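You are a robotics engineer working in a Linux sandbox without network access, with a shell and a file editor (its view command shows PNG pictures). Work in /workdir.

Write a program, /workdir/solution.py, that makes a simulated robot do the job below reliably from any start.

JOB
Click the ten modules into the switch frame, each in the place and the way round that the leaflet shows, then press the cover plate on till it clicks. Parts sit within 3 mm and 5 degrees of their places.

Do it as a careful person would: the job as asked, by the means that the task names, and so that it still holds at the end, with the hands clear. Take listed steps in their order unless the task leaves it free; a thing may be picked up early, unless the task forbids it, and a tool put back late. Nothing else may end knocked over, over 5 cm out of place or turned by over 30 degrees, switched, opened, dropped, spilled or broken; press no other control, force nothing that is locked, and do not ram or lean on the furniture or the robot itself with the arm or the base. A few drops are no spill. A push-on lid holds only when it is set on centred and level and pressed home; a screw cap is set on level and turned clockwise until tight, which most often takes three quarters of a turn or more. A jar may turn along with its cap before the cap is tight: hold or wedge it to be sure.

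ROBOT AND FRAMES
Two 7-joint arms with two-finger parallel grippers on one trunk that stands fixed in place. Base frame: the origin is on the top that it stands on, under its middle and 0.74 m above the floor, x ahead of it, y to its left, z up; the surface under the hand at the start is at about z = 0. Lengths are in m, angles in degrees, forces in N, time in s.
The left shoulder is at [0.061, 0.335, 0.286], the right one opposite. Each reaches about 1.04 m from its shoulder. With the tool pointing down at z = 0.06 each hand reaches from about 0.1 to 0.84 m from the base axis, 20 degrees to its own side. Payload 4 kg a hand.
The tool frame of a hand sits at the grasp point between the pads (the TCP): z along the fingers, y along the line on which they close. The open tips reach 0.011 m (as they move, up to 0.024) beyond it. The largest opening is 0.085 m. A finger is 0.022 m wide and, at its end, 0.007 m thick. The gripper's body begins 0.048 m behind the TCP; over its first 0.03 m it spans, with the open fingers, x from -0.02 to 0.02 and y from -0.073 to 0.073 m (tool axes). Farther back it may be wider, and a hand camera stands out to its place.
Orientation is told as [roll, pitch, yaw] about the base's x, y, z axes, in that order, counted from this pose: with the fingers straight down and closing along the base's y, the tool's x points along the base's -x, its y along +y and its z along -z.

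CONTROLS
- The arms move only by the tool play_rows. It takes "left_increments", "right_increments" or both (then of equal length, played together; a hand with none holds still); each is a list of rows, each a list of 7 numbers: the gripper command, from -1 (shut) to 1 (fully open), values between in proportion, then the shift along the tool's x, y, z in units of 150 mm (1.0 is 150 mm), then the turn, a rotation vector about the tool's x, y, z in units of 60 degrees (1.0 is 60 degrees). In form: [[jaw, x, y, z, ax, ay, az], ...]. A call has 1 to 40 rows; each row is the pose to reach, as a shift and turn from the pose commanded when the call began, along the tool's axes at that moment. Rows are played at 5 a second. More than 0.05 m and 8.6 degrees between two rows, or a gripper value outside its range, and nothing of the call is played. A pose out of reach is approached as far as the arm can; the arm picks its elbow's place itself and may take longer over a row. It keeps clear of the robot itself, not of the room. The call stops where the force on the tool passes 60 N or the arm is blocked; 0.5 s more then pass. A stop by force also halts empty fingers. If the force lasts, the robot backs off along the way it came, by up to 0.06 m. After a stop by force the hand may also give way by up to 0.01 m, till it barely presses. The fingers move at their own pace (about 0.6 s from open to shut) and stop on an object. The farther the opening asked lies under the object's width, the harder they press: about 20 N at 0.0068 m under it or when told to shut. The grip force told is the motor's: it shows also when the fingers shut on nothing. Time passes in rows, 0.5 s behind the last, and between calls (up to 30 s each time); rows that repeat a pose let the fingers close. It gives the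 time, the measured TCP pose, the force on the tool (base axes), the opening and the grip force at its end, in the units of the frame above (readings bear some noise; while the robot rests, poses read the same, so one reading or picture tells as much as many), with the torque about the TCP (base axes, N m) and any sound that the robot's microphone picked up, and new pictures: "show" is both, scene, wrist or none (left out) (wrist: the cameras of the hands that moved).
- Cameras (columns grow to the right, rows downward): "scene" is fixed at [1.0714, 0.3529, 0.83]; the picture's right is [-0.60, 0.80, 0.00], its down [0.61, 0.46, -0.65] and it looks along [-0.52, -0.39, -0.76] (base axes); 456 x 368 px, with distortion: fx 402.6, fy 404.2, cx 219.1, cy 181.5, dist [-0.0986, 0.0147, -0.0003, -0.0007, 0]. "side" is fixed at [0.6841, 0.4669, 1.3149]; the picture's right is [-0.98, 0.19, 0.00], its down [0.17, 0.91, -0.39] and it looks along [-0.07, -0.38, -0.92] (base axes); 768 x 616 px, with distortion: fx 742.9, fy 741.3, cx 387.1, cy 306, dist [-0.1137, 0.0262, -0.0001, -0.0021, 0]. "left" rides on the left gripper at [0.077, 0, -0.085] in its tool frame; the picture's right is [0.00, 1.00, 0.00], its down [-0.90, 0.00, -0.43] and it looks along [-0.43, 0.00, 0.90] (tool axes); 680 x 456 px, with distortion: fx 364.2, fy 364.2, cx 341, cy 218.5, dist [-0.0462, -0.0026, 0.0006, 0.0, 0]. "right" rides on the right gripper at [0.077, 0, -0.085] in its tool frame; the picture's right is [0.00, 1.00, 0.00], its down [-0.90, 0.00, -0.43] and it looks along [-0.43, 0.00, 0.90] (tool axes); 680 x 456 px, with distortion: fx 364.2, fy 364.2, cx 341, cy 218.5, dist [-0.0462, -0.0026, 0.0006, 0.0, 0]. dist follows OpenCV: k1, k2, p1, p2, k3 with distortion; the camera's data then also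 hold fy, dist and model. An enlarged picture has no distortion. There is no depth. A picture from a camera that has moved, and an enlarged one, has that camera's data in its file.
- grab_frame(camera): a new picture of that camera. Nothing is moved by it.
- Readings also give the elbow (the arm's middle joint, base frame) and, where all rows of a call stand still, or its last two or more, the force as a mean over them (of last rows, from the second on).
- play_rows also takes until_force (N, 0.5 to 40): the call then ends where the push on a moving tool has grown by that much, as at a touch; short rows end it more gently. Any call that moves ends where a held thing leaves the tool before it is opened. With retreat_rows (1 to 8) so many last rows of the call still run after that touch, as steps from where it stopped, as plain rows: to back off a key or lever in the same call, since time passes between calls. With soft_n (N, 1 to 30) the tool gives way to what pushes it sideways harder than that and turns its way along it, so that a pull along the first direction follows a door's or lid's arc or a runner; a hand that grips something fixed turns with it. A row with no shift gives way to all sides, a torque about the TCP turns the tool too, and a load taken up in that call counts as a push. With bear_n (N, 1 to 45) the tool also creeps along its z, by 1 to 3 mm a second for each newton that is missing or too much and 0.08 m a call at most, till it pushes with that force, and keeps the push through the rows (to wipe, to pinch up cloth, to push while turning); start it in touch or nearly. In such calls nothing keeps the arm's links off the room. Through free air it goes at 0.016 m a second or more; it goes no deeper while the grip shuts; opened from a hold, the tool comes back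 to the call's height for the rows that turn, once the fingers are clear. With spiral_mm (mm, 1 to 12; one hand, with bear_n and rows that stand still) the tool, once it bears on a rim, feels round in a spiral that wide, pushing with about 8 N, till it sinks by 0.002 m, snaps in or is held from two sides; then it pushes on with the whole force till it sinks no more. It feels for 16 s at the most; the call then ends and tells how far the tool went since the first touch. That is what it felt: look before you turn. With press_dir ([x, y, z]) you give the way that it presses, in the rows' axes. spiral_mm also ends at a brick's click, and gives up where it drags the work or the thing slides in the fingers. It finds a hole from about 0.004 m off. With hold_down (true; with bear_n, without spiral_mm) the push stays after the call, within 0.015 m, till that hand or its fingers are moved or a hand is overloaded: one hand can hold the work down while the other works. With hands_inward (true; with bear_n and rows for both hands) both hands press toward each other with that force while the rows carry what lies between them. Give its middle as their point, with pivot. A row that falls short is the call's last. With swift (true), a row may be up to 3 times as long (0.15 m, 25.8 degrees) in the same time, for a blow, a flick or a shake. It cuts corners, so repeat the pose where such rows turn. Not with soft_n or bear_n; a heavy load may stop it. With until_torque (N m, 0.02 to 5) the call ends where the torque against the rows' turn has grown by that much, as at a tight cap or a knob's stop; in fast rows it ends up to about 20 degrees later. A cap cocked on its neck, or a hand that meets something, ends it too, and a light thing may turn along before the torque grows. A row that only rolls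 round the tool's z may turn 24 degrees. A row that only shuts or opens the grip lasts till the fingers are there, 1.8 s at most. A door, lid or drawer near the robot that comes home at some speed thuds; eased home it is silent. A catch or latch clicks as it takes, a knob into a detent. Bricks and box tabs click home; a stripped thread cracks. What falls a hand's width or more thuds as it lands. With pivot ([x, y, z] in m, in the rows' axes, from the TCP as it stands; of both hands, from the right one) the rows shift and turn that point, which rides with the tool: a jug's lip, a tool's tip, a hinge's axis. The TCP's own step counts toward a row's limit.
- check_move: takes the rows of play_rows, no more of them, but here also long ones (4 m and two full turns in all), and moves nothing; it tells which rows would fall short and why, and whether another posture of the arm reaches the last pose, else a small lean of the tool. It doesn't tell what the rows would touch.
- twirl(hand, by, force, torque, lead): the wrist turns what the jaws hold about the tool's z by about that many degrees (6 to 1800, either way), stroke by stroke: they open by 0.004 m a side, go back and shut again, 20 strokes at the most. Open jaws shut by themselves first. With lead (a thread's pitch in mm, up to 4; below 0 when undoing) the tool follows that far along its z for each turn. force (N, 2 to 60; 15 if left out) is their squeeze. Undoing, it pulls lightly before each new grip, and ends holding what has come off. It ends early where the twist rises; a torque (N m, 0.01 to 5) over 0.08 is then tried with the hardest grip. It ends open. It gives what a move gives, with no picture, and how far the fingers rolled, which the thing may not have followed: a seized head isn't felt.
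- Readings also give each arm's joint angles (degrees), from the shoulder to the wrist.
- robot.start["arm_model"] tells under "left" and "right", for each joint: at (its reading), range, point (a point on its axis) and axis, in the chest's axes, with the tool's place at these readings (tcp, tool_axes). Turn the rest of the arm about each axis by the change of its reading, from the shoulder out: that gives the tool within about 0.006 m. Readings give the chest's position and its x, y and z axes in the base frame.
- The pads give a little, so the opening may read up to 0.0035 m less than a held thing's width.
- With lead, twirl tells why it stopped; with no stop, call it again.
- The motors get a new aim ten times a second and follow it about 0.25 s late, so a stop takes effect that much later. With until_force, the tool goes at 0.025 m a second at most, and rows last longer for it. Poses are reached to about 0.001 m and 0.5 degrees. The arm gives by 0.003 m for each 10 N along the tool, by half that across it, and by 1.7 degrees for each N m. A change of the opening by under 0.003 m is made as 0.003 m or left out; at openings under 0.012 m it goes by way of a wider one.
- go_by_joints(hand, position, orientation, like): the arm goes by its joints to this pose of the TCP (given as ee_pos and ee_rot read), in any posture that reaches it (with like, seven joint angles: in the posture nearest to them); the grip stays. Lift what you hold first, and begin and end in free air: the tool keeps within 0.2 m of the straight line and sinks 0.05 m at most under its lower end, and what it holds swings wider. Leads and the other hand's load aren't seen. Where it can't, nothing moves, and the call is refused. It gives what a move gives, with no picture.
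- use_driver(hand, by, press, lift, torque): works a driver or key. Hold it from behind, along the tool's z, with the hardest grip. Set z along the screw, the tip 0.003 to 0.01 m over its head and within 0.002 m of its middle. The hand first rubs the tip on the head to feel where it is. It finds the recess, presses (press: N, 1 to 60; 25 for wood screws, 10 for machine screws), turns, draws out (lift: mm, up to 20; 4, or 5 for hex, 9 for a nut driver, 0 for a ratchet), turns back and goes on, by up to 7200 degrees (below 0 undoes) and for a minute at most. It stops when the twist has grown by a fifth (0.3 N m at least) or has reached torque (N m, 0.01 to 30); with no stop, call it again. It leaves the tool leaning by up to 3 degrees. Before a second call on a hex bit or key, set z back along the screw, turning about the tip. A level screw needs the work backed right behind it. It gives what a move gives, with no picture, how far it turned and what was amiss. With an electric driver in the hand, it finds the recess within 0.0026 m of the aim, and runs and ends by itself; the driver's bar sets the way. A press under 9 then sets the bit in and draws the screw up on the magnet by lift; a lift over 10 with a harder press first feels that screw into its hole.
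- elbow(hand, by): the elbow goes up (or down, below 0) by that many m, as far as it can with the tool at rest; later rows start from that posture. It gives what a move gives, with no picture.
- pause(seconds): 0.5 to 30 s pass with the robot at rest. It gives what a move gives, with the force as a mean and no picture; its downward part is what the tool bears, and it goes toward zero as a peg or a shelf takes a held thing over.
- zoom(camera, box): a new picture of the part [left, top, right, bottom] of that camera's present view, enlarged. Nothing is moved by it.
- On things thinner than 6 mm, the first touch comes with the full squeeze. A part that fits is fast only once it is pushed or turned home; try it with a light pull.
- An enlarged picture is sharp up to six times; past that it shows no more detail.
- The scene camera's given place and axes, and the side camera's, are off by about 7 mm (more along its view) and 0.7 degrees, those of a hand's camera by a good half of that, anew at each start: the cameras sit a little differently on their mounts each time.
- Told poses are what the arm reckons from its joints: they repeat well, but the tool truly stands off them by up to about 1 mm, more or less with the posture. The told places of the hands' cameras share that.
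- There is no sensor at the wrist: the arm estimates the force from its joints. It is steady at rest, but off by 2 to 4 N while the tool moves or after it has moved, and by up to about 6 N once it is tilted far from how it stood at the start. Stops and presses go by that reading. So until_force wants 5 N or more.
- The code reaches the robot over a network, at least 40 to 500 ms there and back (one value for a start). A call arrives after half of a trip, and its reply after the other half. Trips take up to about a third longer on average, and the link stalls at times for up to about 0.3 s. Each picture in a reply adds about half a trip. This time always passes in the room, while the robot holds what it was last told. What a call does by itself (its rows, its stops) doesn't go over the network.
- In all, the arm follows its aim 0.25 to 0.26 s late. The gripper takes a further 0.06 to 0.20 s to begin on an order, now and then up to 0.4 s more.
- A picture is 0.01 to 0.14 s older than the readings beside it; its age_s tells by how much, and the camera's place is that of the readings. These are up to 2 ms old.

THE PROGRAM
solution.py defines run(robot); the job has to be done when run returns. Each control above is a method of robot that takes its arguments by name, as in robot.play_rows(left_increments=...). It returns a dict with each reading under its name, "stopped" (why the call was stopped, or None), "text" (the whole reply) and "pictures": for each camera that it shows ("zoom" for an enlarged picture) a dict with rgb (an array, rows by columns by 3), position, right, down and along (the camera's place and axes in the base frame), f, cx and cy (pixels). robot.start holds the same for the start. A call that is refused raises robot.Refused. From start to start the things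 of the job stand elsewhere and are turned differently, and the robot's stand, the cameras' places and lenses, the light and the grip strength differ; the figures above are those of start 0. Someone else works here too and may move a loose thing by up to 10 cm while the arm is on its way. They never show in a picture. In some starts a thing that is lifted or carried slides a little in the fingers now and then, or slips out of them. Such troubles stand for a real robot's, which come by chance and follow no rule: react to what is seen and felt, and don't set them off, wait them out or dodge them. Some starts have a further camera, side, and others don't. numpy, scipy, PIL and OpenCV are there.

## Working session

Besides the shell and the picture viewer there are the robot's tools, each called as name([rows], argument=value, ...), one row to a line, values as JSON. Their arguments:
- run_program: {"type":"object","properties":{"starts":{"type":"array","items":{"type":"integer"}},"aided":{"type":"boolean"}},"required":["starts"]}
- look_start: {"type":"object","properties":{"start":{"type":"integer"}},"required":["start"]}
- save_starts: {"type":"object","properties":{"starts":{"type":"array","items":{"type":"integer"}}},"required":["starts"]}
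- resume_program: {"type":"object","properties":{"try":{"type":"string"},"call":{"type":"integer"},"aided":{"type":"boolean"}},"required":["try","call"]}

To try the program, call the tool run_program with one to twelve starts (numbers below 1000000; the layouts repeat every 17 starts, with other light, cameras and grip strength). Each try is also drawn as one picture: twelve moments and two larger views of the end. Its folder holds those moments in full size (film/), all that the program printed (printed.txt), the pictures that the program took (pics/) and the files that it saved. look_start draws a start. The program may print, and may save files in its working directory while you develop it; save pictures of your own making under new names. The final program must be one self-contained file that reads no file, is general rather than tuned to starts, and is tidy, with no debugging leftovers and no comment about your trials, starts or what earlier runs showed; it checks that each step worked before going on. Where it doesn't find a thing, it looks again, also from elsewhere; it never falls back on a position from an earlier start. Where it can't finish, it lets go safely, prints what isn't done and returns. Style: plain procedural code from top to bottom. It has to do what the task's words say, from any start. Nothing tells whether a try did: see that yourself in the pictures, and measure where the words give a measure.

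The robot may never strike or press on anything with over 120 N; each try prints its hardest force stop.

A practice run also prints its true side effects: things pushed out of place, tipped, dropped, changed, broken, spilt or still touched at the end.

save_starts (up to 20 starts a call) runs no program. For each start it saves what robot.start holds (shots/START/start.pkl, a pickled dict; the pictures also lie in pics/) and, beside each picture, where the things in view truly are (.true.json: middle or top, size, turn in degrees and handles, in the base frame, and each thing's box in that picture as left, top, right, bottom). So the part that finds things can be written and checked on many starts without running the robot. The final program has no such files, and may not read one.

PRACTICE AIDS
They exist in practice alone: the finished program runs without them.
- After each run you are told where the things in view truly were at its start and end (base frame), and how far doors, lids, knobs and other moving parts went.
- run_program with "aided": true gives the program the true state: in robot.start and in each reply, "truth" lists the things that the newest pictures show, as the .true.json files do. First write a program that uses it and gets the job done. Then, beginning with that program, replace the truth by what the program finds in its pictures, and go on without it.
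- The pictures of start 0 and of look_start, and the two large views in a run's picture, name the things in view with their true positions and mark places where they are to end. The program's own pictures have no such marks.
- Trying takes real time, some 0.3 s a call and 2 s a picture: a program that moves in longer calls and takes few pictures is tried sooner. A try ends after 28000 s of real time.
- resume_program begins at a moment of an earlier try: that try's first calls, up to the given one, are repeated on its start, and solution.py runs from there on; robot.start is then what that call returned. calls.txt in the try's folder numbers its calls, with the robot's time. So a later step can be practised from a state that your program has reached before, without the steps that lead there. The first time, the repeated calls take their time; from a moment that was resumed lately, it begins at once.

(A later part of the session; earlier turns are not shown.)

View /workdir/start0/pics/000_side.png

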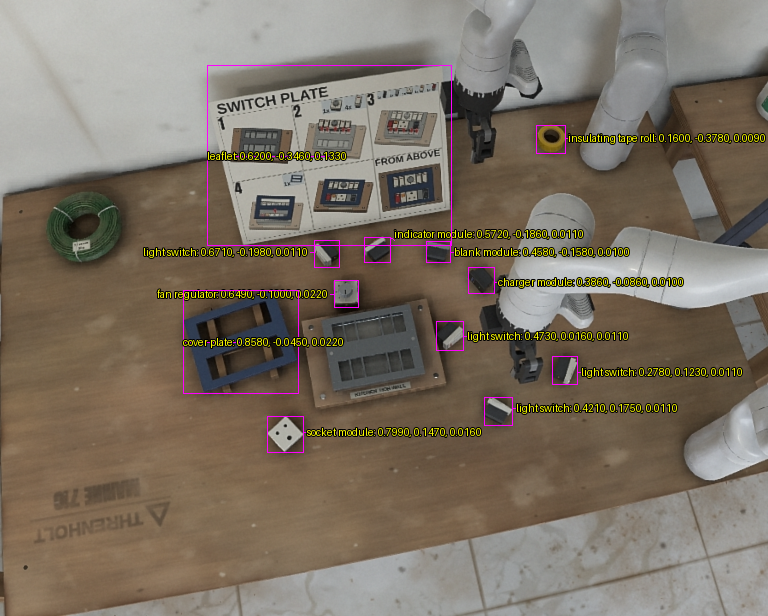

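run_program(starts=[510003,510007,510010,510011,510014,510015,850000,850002,850005,850008,850012,850013], aided=false)

```text
start 510003: the program ran to its end; ended at 1083 s after 566 calls; force stops 0; side effects: none; picture: runs/033_start510003/film.png
truly, at the start (base frame, m): light switch middle [0.345, -0.229, 0.011], turned 88.0 degrees; light switch middle [0.33, 0.159, 0.011], turned -122.0 degrees; fan regulator middle [0.32, -0.131, 0.022], turned 82.0 degrees; light switch middle [0.707, -0.143, 0.011], turned -17.0 degrees; light switch middle [0.638, -0.153, 0.011], turned -149.0 degrees; power switch middle [0.146, 0.044, 0.011], turned -119.0 degrees; indicator module middle [0.403, 0.164, 0.011], turned -160.0 degrees; socket module middle [0.75, 0.136, 0.016], turned 46.0 degrees; blank module middle [0.42, -0.013, 0.01], turned 77.0 degrees; charger module middle [0.486, 0.214, 0.01], turned -125.0 degrees; cover plate middle [0.894, -0.085, 0.022], turned -175.0 degrees; leaflet middle [0.631, -0.352, 0.133], turned -179.0 degrees; insulating tape roll middle [0.16, -0.378, 0.009], turned -180.0 degrees
truly, at the end (base frame, m): light switch middle [0.654, -0.014, 0.044], turned -180.0 degrees; light switch middle [0.586, -0.014, 0.044], turned -180.0 degrees; fan regulator middle [0.62, -0.014, 0.048], turned -180.0 degrees; light switch middle [0.676, -0.014, 0.044], turned -180.0 degrees; light switch middle [0.564, -0.014, 0.044], turned -180.0 degrees; power switch middle [0.676, 0.058, 0.044], turned -180.0 degrees; indicator module middle [0.654, 0.058, 0.043], turned -180.0 degrees; socket module middle [0.62, 0.058, 0.042], turned -180.0 degrees; blank module middle [0.586, 0.058, 0.042], turned -180.0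 degrees; charger module middle [0.564, 0.058, 0.042], turned -180.0 degrees; cover plate middle [0.62, 0.022, 0.052], turned -180.0 degrees; insulating tape roll middle [0.16, -0.378, 0.009], turned -180.0 degrees

start 510007: the program ran to its end; ended at 1279 s after 737 calls; force stops 0; side effects: none; picture: runs/033_start510007/film.png
truly, at the start (base frame, m): light switch middle [0.707, -0.158, 0.011], turned 82.0 degrees; light switch middle [0.239, 0.095, 0.011], turned -61.0 degrees; fan regulator middle [0.469, 0.036, 0.022], turned 52.0 degrees; light switch middle [0.627, -0.176, 0.011], turned 37.0 degrees; light switch middle [0.303, 0.024, 0.011], turned -97.0 degrees; power switch middle [0.386, -0.103, 0.011], turned -97.0 degrees; indicator module middle [0.46, -0.148, 0.011], turned -109.0 degrees; socket module middle [0.762, 0.109, 0.016], turned -65.0 degrees; blank module middle [0.561, -0.093, 0.01], turned -116.0 degrees; charger module middle [0.47, -0.055, 0.01], turned 54.0 degrees; cover plate middle [0.891, -0.095, 0.022], turned 168.0 degrees; leaflet middle [0.579, -0.341, 0.133], turned 179.0 degrees; insulating tape roll middle [0.16, -0.378, 0.009], turned -180.0 degrees
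truly, at the end (base frame, m): light switch middle [0.654, -0.014, 0.044], turned -180.0 degrees; light switch middle [0.564, -0.014, 0.044], turned -180.0 degrees; fan regulator middle [0.62, -0.014, 0.048], turned -180.0 degrees; light switch middle [0.586, -0.014, 0.044], turned -180.0 degrees; light switch middle [0.676, -0.014, 0.044], turned -180.0 degrees; power switch middle [0.676, 0.058, 0.044], turned -180.0 degrees; indicator module middle [0.654, 0.058, 0.043], turned -180.0 degrees; socket module middle [0.62, 0.058, 0.042], turned -180.0 degrees; blank module middle [0.586, 0.058, 0.042], turned -180.0 degrees; charger module middle [0.564, 0.058, 0.042], turned -180.0 degrees; cover plate middle [0.62, 0.022, 0.052], turned -180.0 degrees; insulating tape roll middle [0.16, -0.378, 0.009], turned -180.0 degrees; leaflet middle [0.579, -0.341, 0.133], turned 179.0 degrees

start 510010: the program ran to its end; ended at 1209 s after 562 calls; force stops 0; side effects: none; picture: runs/033_start510010/film.png
truly, at the start (base frame, m): light switch middle [0.342, -0.199, 0.011], turned 107.0 degrees; light switch middle [0.187, -0.136, 0.011], turned -157.0 degrees; fan regulator middle [0.308, 0.023, 0.022], turned 113.0 degrees; light switch middle [0.15, 0.003, 0.011], turned -125.0 degrees; light switch middle [0.472, -0.088, 0.011], turned -59.0 degrees; power switch middle [0.33, -0.079, 0.011], turned 94.0 degrees; indicator module middle [0.407, 0.015, 0.011], turned 138.0 degrees; socket module middle [0.581, -0.136, 0.016], turned -134.0 degrees; blank module middle [0.452, -0.176, 0.01], turned 19.0 degrees; charger module middle [0.274, -0.167, 0.01], turned -75.0 degrees; cover plate middle [0.876, -0.05, 0.022], turned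 -153.0 degrees; leaflet middle [0.62, -0.346, 0.133], turned -180.0 degrees; insulating tape roll middle [0.16, -0.378, 0.009], turned -180.0 degrees
truly, at the end (base frame, m): light switch middle [0.654, -0.014, 0.044], turned 180.0 degrees; light switch middle [0.564, -0.014, 0.044], turned 180.0 degrees; fan regulator middle [0.62, -0.014, 0.048], turned -180.0 degrees; light switch middle [0.586, -0.014, 0.044], turned -180.0 degrees; light switch middle [0.676, -0.014, 0.044], turned -180.0 degrees; power switch middle [0.676, 0.058, 0.044], turned 180.0 degrees; indicator module middle [0.654, 0.058, 0.043], turned -180.0 degrees; socket module middle [0.62, 0.058, 0.042], turned -180.0 degrees; blank module middle [0.586, 0.058, 0.042], turned -180.0 degrees; charger module middle [0.564, 0.058, 0.042], turned -180.0 degrees; cover plate middle [0.62, 0.022, 0.052], turned -180.0 degrees; insulating tape roll middle [0.16, -0.378, 0.009], turned -180.0 degrees

start 510011: the program ran to its end; ended at 1282 s after 625 calls; force stops 0; side effects: none; picture: runs/033_start510011/film.png
truly, at the start (base frame, m): light switch middle [0.341, -0.141, 0.011], turned 146.0 degrees; light switch middle [0.342, 0.168, 0.011], turned 57.0 degrees; fan regulator middle [0.176, 0.12, 0.022], turned -139.0 degrees; light switch middle [0.333, -0.216, 0.011], turned -156.0 degrees; light switch middle [0.572, 0.211, 0.011], turned 85.0 degrees; power switch middle [0.309, -0.077, 0.011], turned 82.0 degrees; indicator module middle [0.421, -0.068, 0.011], turned -63.0 degrees; socket module middle [0.767, 0.144, 0.016], turned 19.0 degrees; blank module middle [0.429, -0.216, 0.01], turned 156.0 degrees; charger module middle [0.609, -0.106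, 0.01], turned -12.0 degrees; cover plate middle [0.869, -0.094, 0.022], turned -159.0 degrees; leaflet middle [0.72, -0.34, 0.133], turned -180.0 degrees; insulating tape roll middle [0.16, -0.378, 0.009], turned -180.0 degrees
truly, at the end (base frame, m): light switch middle [0.676, -0.014, 0.044], turned -180.0 degrees; light switch middle [0.564, -0.014, 0.044], turned -180.0 degrees; fan regulator middle [0.62, -0.014, 0.048], turned -180.0 degrees; light switch middle [0.586, -0.014, 0.044], turned 180.0 degrees; light switch middle [0.654, -0.014, 0.044], turned 179.0 degrees; power switch middle [0.676, 0.058, 0.044], turned -180.0 degrees; indicator module middle [0.654, 0.058, 0.043], turned -180.0 degrees; socket module middle [0.62, 0.058, 0.042], turned -180.0 degrees; blank module middle [0.586, 0.058, 0.042], turned -180.0 degrees; charger module middle [0.564, 0.058, 0.042], turned -180.0 degrees; cover plate middle [0.62, 0.022, 0.052], turned -180.0 degrees; insulating tape roll middle [0.16, -0.378, 0.009], turned -180.0 degrees

start 510014: the program ran to its end; ended at 1170 s after 616 calls; force stops 0; side effects: none; picture: runs/033_start510014/film.png
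truly, at the start (base frame, m): light switch middle [0.357, -0.14, 0.011], turned -8.0 degrees; light switch middle [0.245, -0.045, 0.011], turned -92.0 degrees; fan regulator middle [0.338, -0.226, 0.022], turned 72.0 degrees; light switch middle [0.631, -0.191, 0.011], turned 118.0 degrees; light switch middle [0.376, 0.019, 0.011], turned -136.0 degrees; power switch middle [0.665, -0.086, 0.011], turned 176.0 degrees; indicator module middle [0.477, -0.03, 0.011], turned -14.0 degrees; socket module middle [0.932, 0.082, 0.016], turned 155.0 degrees; blank module middle [0.532, -0.121, 0.01], turned 45.0 degrees; charger module middle [0.442, 0.249, 0.01], turned -26.0 degrees; cover plate middle [0.908, -0.128, 0.022], turned 176.0 degrees; leaflet middle [0.62, -0.346, 0.133], turned -180.0 degrees
truly, at the end (base frame, m): light switch middle [0.564, -0.014, 0.044], turned -180.0 degrees; light switch middle [0.586, -0.014, 0.044], turned -180.0 degrees; fan regulator middle [0.62, -0.014, 0.048], turned -180.0 degrees; light switch middle [0.676, -0.014, 0.044], turned -180.0 degrees; light switch middle [0.654, -0.014, 0.044], turned -180.0 degrees; power switch middle [0.676, 0.058, 0.044], turned -180.0 degrees; indicator module middle [0.654, 0.058, 0.043], turned -180.0 degrees; socket module middle [0.62, 0.058, 0.042], turned -180.0 degrees; blank module middle [0.586, 0.058, 0.042], turned -180.0 degrees; charger module middle [0.564, 0.058, 0.042], turned -180.0 degrees; cover plate middle [0.62, 0.022, 0.052], turned -180.0 degrees; insulating tape roll middle [0.16, -0.378, 0.009], turned -180.0 degrees

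start 510015: the program ran to its end; ended at 1117 s after 601 calls; force stops 0; side effects: none; picture: runs/033_start510015/film.png
truly, at the start (base frame, m): light switch middle [0.476, 0.136, 0.011], turned -152.0 degrees; light switch middle [0.336, -0.011, 0.011], turned -11.0 degrees; fan regulator middle [0.706, -0.102, 0.022], turned -137.0 degrees; light switch middle [0.266, -0.075, 0.011], turned 90.0 degrees; light switch middle [0.314, 0.165, 0.011], turned 146.0 degrees; power switch middle [0.606, -0.088, 0.011], turned -67.0 degrees; indicator module middle [0.274, -0.257, 0.011], turned 77.0 degrees; socket module middle [0.837, 0.087, 0.016], turned -30.0 degrees; blank module middle [0.422, 0.005, 0.01], turned 32.0 degrees; charger module middle [0.447, -0.159, 0.01], turned -38.0 degrees; cover plate middle [0.915, -0.119, 0.022], turned -173.0 degrees; leaflet middle [0.62, -0.346, 0.133], turned -180.0 degrees; insulating tape roll middle [0.16, -0.378, 0.009], turned -180.0 degrees
truly, at the end (base frame, m): light switch middle [0.676, -0.014, 0.044], turned -180.0 degrees; light switch middle [0.654, -0.014, 0.044], turned -180.0 degrees; fan regulator middle [0.62, -0.014, 0.048], turned -180.0 degrees; light switch middle [0.586, -0.014, 0.044], turned -180.0 degrees; light switch middle [0.564, -0.014, 0.044], turned -180.0 degrees; power switch middle [0.676, 0.058, 0.044], turned -180.0 degrees; indicator module middle [0.654, 0.058, 0.043], turned -180.0 degrees; socket module middle [0.62, 0.058, 0.042], turned -180.0 degrees; blank module middle [0.586, 0.058, 0.042], turned -180.0 degrees; charger module middle [0.564, 0.058, 0.042], turned -180.0 degrees; cover plate middle [0.62, 0.022, 0.052], turned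 180.0 degrees; insulating tape roll middle [0.16, -0.378, 0.009], turned -180.0 degrees

start 850000: the program ran to its end; ended at 1041 s after 586 calls; force stops 0; side effects: none; picture: runs/033_start850000/film.png
truly, at the start (base frame, m): light switch middle [0.473, 0.016, 0.011], turned -56.0 degrees; light switch middle [0.421, 0.175, 0.011], turned 51.0 degrees; fan regulator middle [0.649, -0.1, 0.022], turned -8.0 degrees; light switch middle [0.278, 0.123, 0.011], turned -32.0 degrees; light switch middle [0.671, -0.198, 0.011], turned -153.0 degrees; power switch middle [0.264, -0.028, 0.011], turned 156.0 degrees; indicator module middle [0.572, -0.186, 0.011], turned 115.0 degrees; socket module middle [0.799, 0.147, 0.016], turned 34.0 degrees; blank module middle [0.458, -0.158, 0.01], turned 66.0 degrees; charger module middle [0.386, -0.086, 0.01], turned -154.0 degrees; cover plate middle [0.858, -0.045, 0.022], turned -171.0 degrees; leaflet middle [0.62, -0.346, 0.133], turned -180.0 degrees; insulating tape roll middle [0.16, -0.378, 0.009], turned -180.0 degrees
truly, at the end (base frame, m): light switch middle [0.676, -0.014, 0.044], turned -180.0 degrees; light switch middle [0.586, -0.014, 0.044], turned -180.0 degrees; fan regulator middle [0.62, -0.014, 0.048], turned -180.0 degrees; light switch middle [0.564, -0.014, 0.044], turned -180.0 degrees; light switch middle [0.654, -0.014, 0.044], turned -180.0 degrees; power switch middle [0.676, 0.058, 0.044], turned -180.0 degrees; indicator module middle [0.654, 0.058, 0.043], turned -180.0 degrees; socket module middle [0.62, 0.058, 0.042], turned -180.0 degrees; blank module middle [0.586, 0.058, 0.042], turned -180.0 degrees; charger module middle [0.564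, 0.058, 0.042], turned -180.0 degrees; cover plate middle [0.62, 0.022, 0.052], turned 180.0 degrees; insulating tape roll middle [0.16, -0.378, 0.009], turned -180.0 degrees

start 850002: the program ran to its end; ended at 1179 s after 560 calls; force stops 0; side effects: none; picture: runs/033_start850002/film.png
truly, at the start (base frame, m): light switch middle [0.384, 0.143, 0.011], turned 63.0 degrees; light switch middle [0.399, -0.101, 0.011], turned 10.0 degrees; fan regulator middle [0.455, 0.173, 0.022], turned 106.0 degrees; light switch middle [0.146, -0.131, 0.011], turned -139.0 degrees; light switch middle [0.682, -0.11, 0.011], turned -79.0 degrees; power switch middle [0.245, 0.003, 0.011], turned -173.0 degrees; indicator module middle [0.264, 0.101, 0.011], turned 0.0 degrees; socket module middle [0.868, 0.074, 0.016], turned -7.0 degrees; blank module middle [0.535, -0.135, 0.01], turned 25.0 degrees; charger module middle [0.462, -0.025, 0.01], turned -79.0 degrees; cover plate middle [0.865, -0.095, 0.022], turned -175.0 degrees; leaflet middle [0.572, -0.309, 0.133], turned -179.0 degrees; insulating tape roll middle [0.16, -0.378, 0.009], turned -180.0 degrees
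truly, at the end (base frame, m): light switch middle [0.654, -0.014, 0.044], turned 180.0 degrees; light switch middle [0.586, -0.014, 0.044], turned -180.0 degrees; fan regulator middle [0.62, -0.014, 0.048], turned 180.0 degrees; light switch middle [0.564, -0.014, 0.044], turned -180.0 degrees; light switch middle [0.676, -0.014, 0.044], turned -180.0 degrees; power switch middle [0.676, 0.058, 0.044], turned -180.0 degrees; indicator module middle [0.654, 0.058, 0.043], turned -180.0 degrees; socket module middle [0.62, 0.058, 0.042], turned 180.0 degrees; blank module middle [0.586, 0.058, 0.042], turned 180.0 degrees; charger module middle [0.564, 0.058, 0.042], turned -180.0 degrees; cover plate middle [0.62, 0.022, 0.052], turned -180.0 degrees; insulating tape roll middle [0.16, -0.378, 0.009], turned -180.0 degrees; leaflet middle [0.572, -0.309, 0.133], turned -179.0 degrees

start 850005: the program ran to its end; ended at 1136 s after 589 calls; force stops 0; side effects: none; picture: runs/033_start850005/film.png
truly, at the start (base frame, m): light switch middle [0.647, -0.2, 0.011], turned 83.0 degrees; light switch middle [0.575, 0.202, 0.011], turned -109.0 degrees; fan regulator middle [0.242, -0.028, 0.022], turned 24.0 degrees; light switch middle [0.226, -0.207, 0.011], turned 150.0 degrees; light switch middle [0.472, -0.206, 0.011], turned -60.0 degrees; power switch middle [0.612, -0.135, 0.011], turned 99.0 degrees; indicator module middle [0.309, -0.239, 0.011], turned -22.0 degrees; socket module middle [0.788, 0.103, 0.016], turned 41.0 degrees; blank module middle [0.472, 0.008, 0.01], turned -100.0 degrees; charger module middle [0.349, 0.037, 0.01], turned 80.0 degrees; cover plate middle [0.85, -0.107, 0.022], turned 146.0 degrees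; leaflet middle [0.593, -0.347, 0.133], turned -179.0 degrees; insulating tape roll middle [0.16, -0.378, 0.009], turned -180.0 degrees
truly, at the end (base frame, m): light switch middle [0.586, -0.014, 0.044], turned 180.0 degrees; light switch middle [0.676, -0.014, 0.044], turned -180.0 degrees; fan regulator middle [0.62, -0.014, 0.048], turned -180.0 degrees; light switch middle [0.564, -0.014, 0.044], turned 179.0 degrees; light switch middle [0.654, -0.014, 0.044], turned 180.0 degrees; power switch middle [0.676, 0.058, 0.044], turned -180.0 degrees; indicator module middle [0.654, 0.058, 0.043], turned -180.0 degrees; socket module middle [0.62, 0.058, 0.042], turned -180.0 degrees; blank module middle [0.586, 0.058, 0.042], turned -180.0 degrees; charger module middle [0.564, 0.058, 0.042], turned -180.0 degrees; cover plate middle [0.62, 0.022, 0.052], turned 180.0 degrees; insulating tape roll middle [0.16, -0.378, 0.009], turned -180.0 degrees; leaflet middle [0.593, -0.347, 0.133], turned -179.0 degrees

start 850008: the program ran to its end; ended at 1204 s after 620 calls; force stops 0; side effects: none; picture: runs/033_start850008/film.png
truly, at the start (base frame, m): light switch middle [0.447, 0.227, 0.011], turned 90.0 degrees; light switch middle [0.245, -0.078, 0.011], turned 159.0 degrees; fan regulator middle [0.455, -0.02, 0.022], turned -98.0 degrees; light switch middle [0.579, -0.086, 0.011], turned -88.0 degrees; light switch middle [0.686, -0.119, 0.011], turned 179.0 degrees; power switch middle [0.34, -0.121, 0.011], turned -55.0 degrees; indicator module middle [0.497, -0.135, 0.011], turned -162.0 degrees; socket module middle [0.816, 0.059, 0.016], turned 124.0 degrees; blank module middle [0.588, -0.19, 0.01], turned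 51.0 degrees; charger module middle [0.289, 0.075, 0.01], turned 81.0 degrees; cover plate middle [0.919, -0.118, 0.022], turned 149.0 degrees; leaflet middle [0.616, -0.347, 0.133], turned -179.0 degrees
truly, at the end (base frame, m): light switch middle [0.586, -0.014, 0.044], turned -180.0 degrees; light switch middle [0.564, -0.014, 0.044], turned 180.0 degrees; fan regulator middle [0.62, -0.014, 0.048], turned -180.0 degrees; light switch middle [0.676, -0.014, 0.044], turned -180.0 degrees; light switch middle [0.654, -0.014, 0.044], turned -180.0 degrees; power switch middle [0.676, 0.058, 0.044], turned -180.0 degrees; indicator module middle [0.654, 0.058, 0.043], turned -180.0 degrees; socket module middle [0.62, 0.058, 0.042], turned -180.0 degrees; blank module middle [0.586, 0.058, 0.042], turned -180.0 degrees; charger module middle [0.564, 0.058, 0.042], turned -180.0 degrees; cover plate middle [0.62, 0.022, 0.052], turned -180.0 degrees; insulating tape roll middle [0.16, -0.378, 0.009], turned -180.0 degrees

start 850012: the program ran to its end; ended at 1017 s after 574 calls; force stops 0; side effects: none; picture: runs/033_start850012/film.png
truly, at the start (base frame, m): light switch middle [0.251, -0.103, 0.011], turned 22.0 degrees; light switch middle [0.408, -0.119, 0.011], turned 179.0 degrees; fan regulator middle [0.173, -0.025, 0.022], turned -61.0 degrees; light switch middle [0.454, 0.197, 0.011], turned -77.0 degrees; light switch middle [0.399, -0.016, 0.011], turned 102.0 degrees; power switch middle [0.645, -0.143, 0.011], turned -63.0 degrees; indicator module middle [0.315, -0.24, 0.011], turned -33.0 degrees; socket module middle [0.746, -0.126, 0.016], turned 14.0 degrees; blank module middle [0.333, 0.121, 0.01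], turned 3.0 degrees; charger module middle [0.325, -0.079, 0.01], turned 162.0 degrees; cover plate middle [0.945, -0.022, 0.022], turned 166.0 degrees; leaflet middle [0.652, -0.332, 0.133], turned -180.0 degrees
truly, at the end (base frame, m): light switch middle [0.564, -0.014, 0.044], turned 180.0 degrees; light switch middle [0.676, -0.014, 0.044], turned -180.0 degrees; fan regulator middle [0.62, -0.014, 0.048], turned -180.0 degrees; light switch middle [0.586, -0.014, 0.044], turned -180.0 degrees; light switch middle [0.654, -0.014, 0.044], turned -180.0 degrees; power switch middle [0.676, 0.058, 0.044], turned -180.0 degrees; indicator module middle [0.654, 0.058, 0.043], turned -180.0 degrees; socket module middle [0.62, 0.058, 0.042], turned -180.0 degrees; blank module middle [0.586, 0.058, 0.042], turned 0.0 degrees; charger module middle [0.564, 0.058, 0.042], turned -180.0 degrees; cover plate middle [0.62, 0.022, 0.052], turned 180.0 degrees; insulating tape roll middle [0.16, -0.378, 0.009], turned -180.0 degrees

start 850013: the program ran to its end; ended at 1074 s after 568 calls; force stops 0; side effects: none; picture: runs/033_start850013/film.png
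truly, at the start (base frame, m): light switch middle [0.538, -0.191, 0.011], turned 35.0 degrees; light switch middle [0.132, -0.08, 0.011], turned 174.0 degrees; fan regulator middle [0.261, 0.066, 0.022], turned -164.0 degrees; light switch middle [0.103, -0.154, 0.011], turned -171.0 degrees; light switch middle [0.384, -0.184, 0.011], turned 42.0 degrees; power switch middle [0.408, -0.106, 0.011], turned -105.0 degrees; indicator module middle [0.276, -0.047, 0.011], turned 85.0 degrees; socket module middle [0.568, 0.182, 0.016], turned -51.0 degrees; blank module middle [0.203, -0.161, 0.01], turned -129.0 degrees; charger module middle [0.269, 0.181, 0.01], turned 167.0 degrees; cover plate middle [0.642, -0.063, 0.022], turned -178.0 degrees; leaflet middle [0.419, -0.353, 0.133], turned 179.0 degrees; batten rest middle [0.642, -0.063, 0.009], turned 179.0 degrees
truly, at the end (base frame, m): light switch middle [0.476, -0.014, 0.044], turned -180.0 degrees; light switch middle [0.386, -0.014, 0.044], turned -180.0 degrees; fan regulator middle [0.42, -0.014, 0.048], turned -180.0 degrees; light switch middle [0.364, -0.014, 0.044], turned -180.0 degrees; light switch middle [0.454, -0.014, 0.044], turned -180.0 degrees; power switch middle [0.476, 0.058, 0.044], turned -180.0 degrees; indicator module middle [0.454, 0.058, 0.043], turned -180.0 degrees; socket module middle [0.42, 0.058, 0.042], turned -180.0 degrees; blank module middle [0.386, 0.058, 0.042], turned -180.0 degrees; charger module middle [0.364, 0.058, 0.042], turned -180.0 degrees; cover plate middle [0.42, 0.022, 0.052], turned -180.0 degrees; leaflet middle [0.419, -0.353, 0.133], turned 179.0 degrees
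```

```bash
cd /workdir; for d in runs/033_*; do echo "== $d: $(cat $d/printed.txt | tr '\n' '|' | cut -c1-600)"; done; ls runs/033_start850012; head -5 runs/033_start850012/calls.txt | cut -c1-300; grep -c -i "left the tool\|leaves\|thud" runs/033_*/calls.txt
```

```text
== runs/033_start510003: 
== runs/033_start510007: 
== runs/033_start510010: 
== runs/033_start510011: 
== runs/033_start510014: 
== runs/033_start510015: 
== runs/033_start850000: 
== runs/033_start850002: 
== runs/033_start850005: 
== runs/033_start850008: 
== runs/033_start850012: 
== runs/033_start850013: 
calls.txt
film
film.png
pics
printed.txt
solution.py
1 4.8 s go_by_joints
2 6.5 s go_by_joints
3 11.4 s go_by_joints
4 11.5 s grab_frame
5 17.2 s go_by_joints
runs/033_start510003/calls.txt:0
runs/033_start510007/calls.txt:0
runs/033_start510010/calls.txt:0
runs/033_start510011/calls.txt:0
runs/033_start510014/calls.txt:0
runs/033_start510015/calls.txt:0
runs/033_start850000/calls.txt:0
runs/033_start850002/calls.txt:0
runs/033_start850005/calls.txt:0
runs/033_start850008/calls.txt:0
runs/033_start850012/calls.txt:0
runs/033_start850013/calls.txt:0
```

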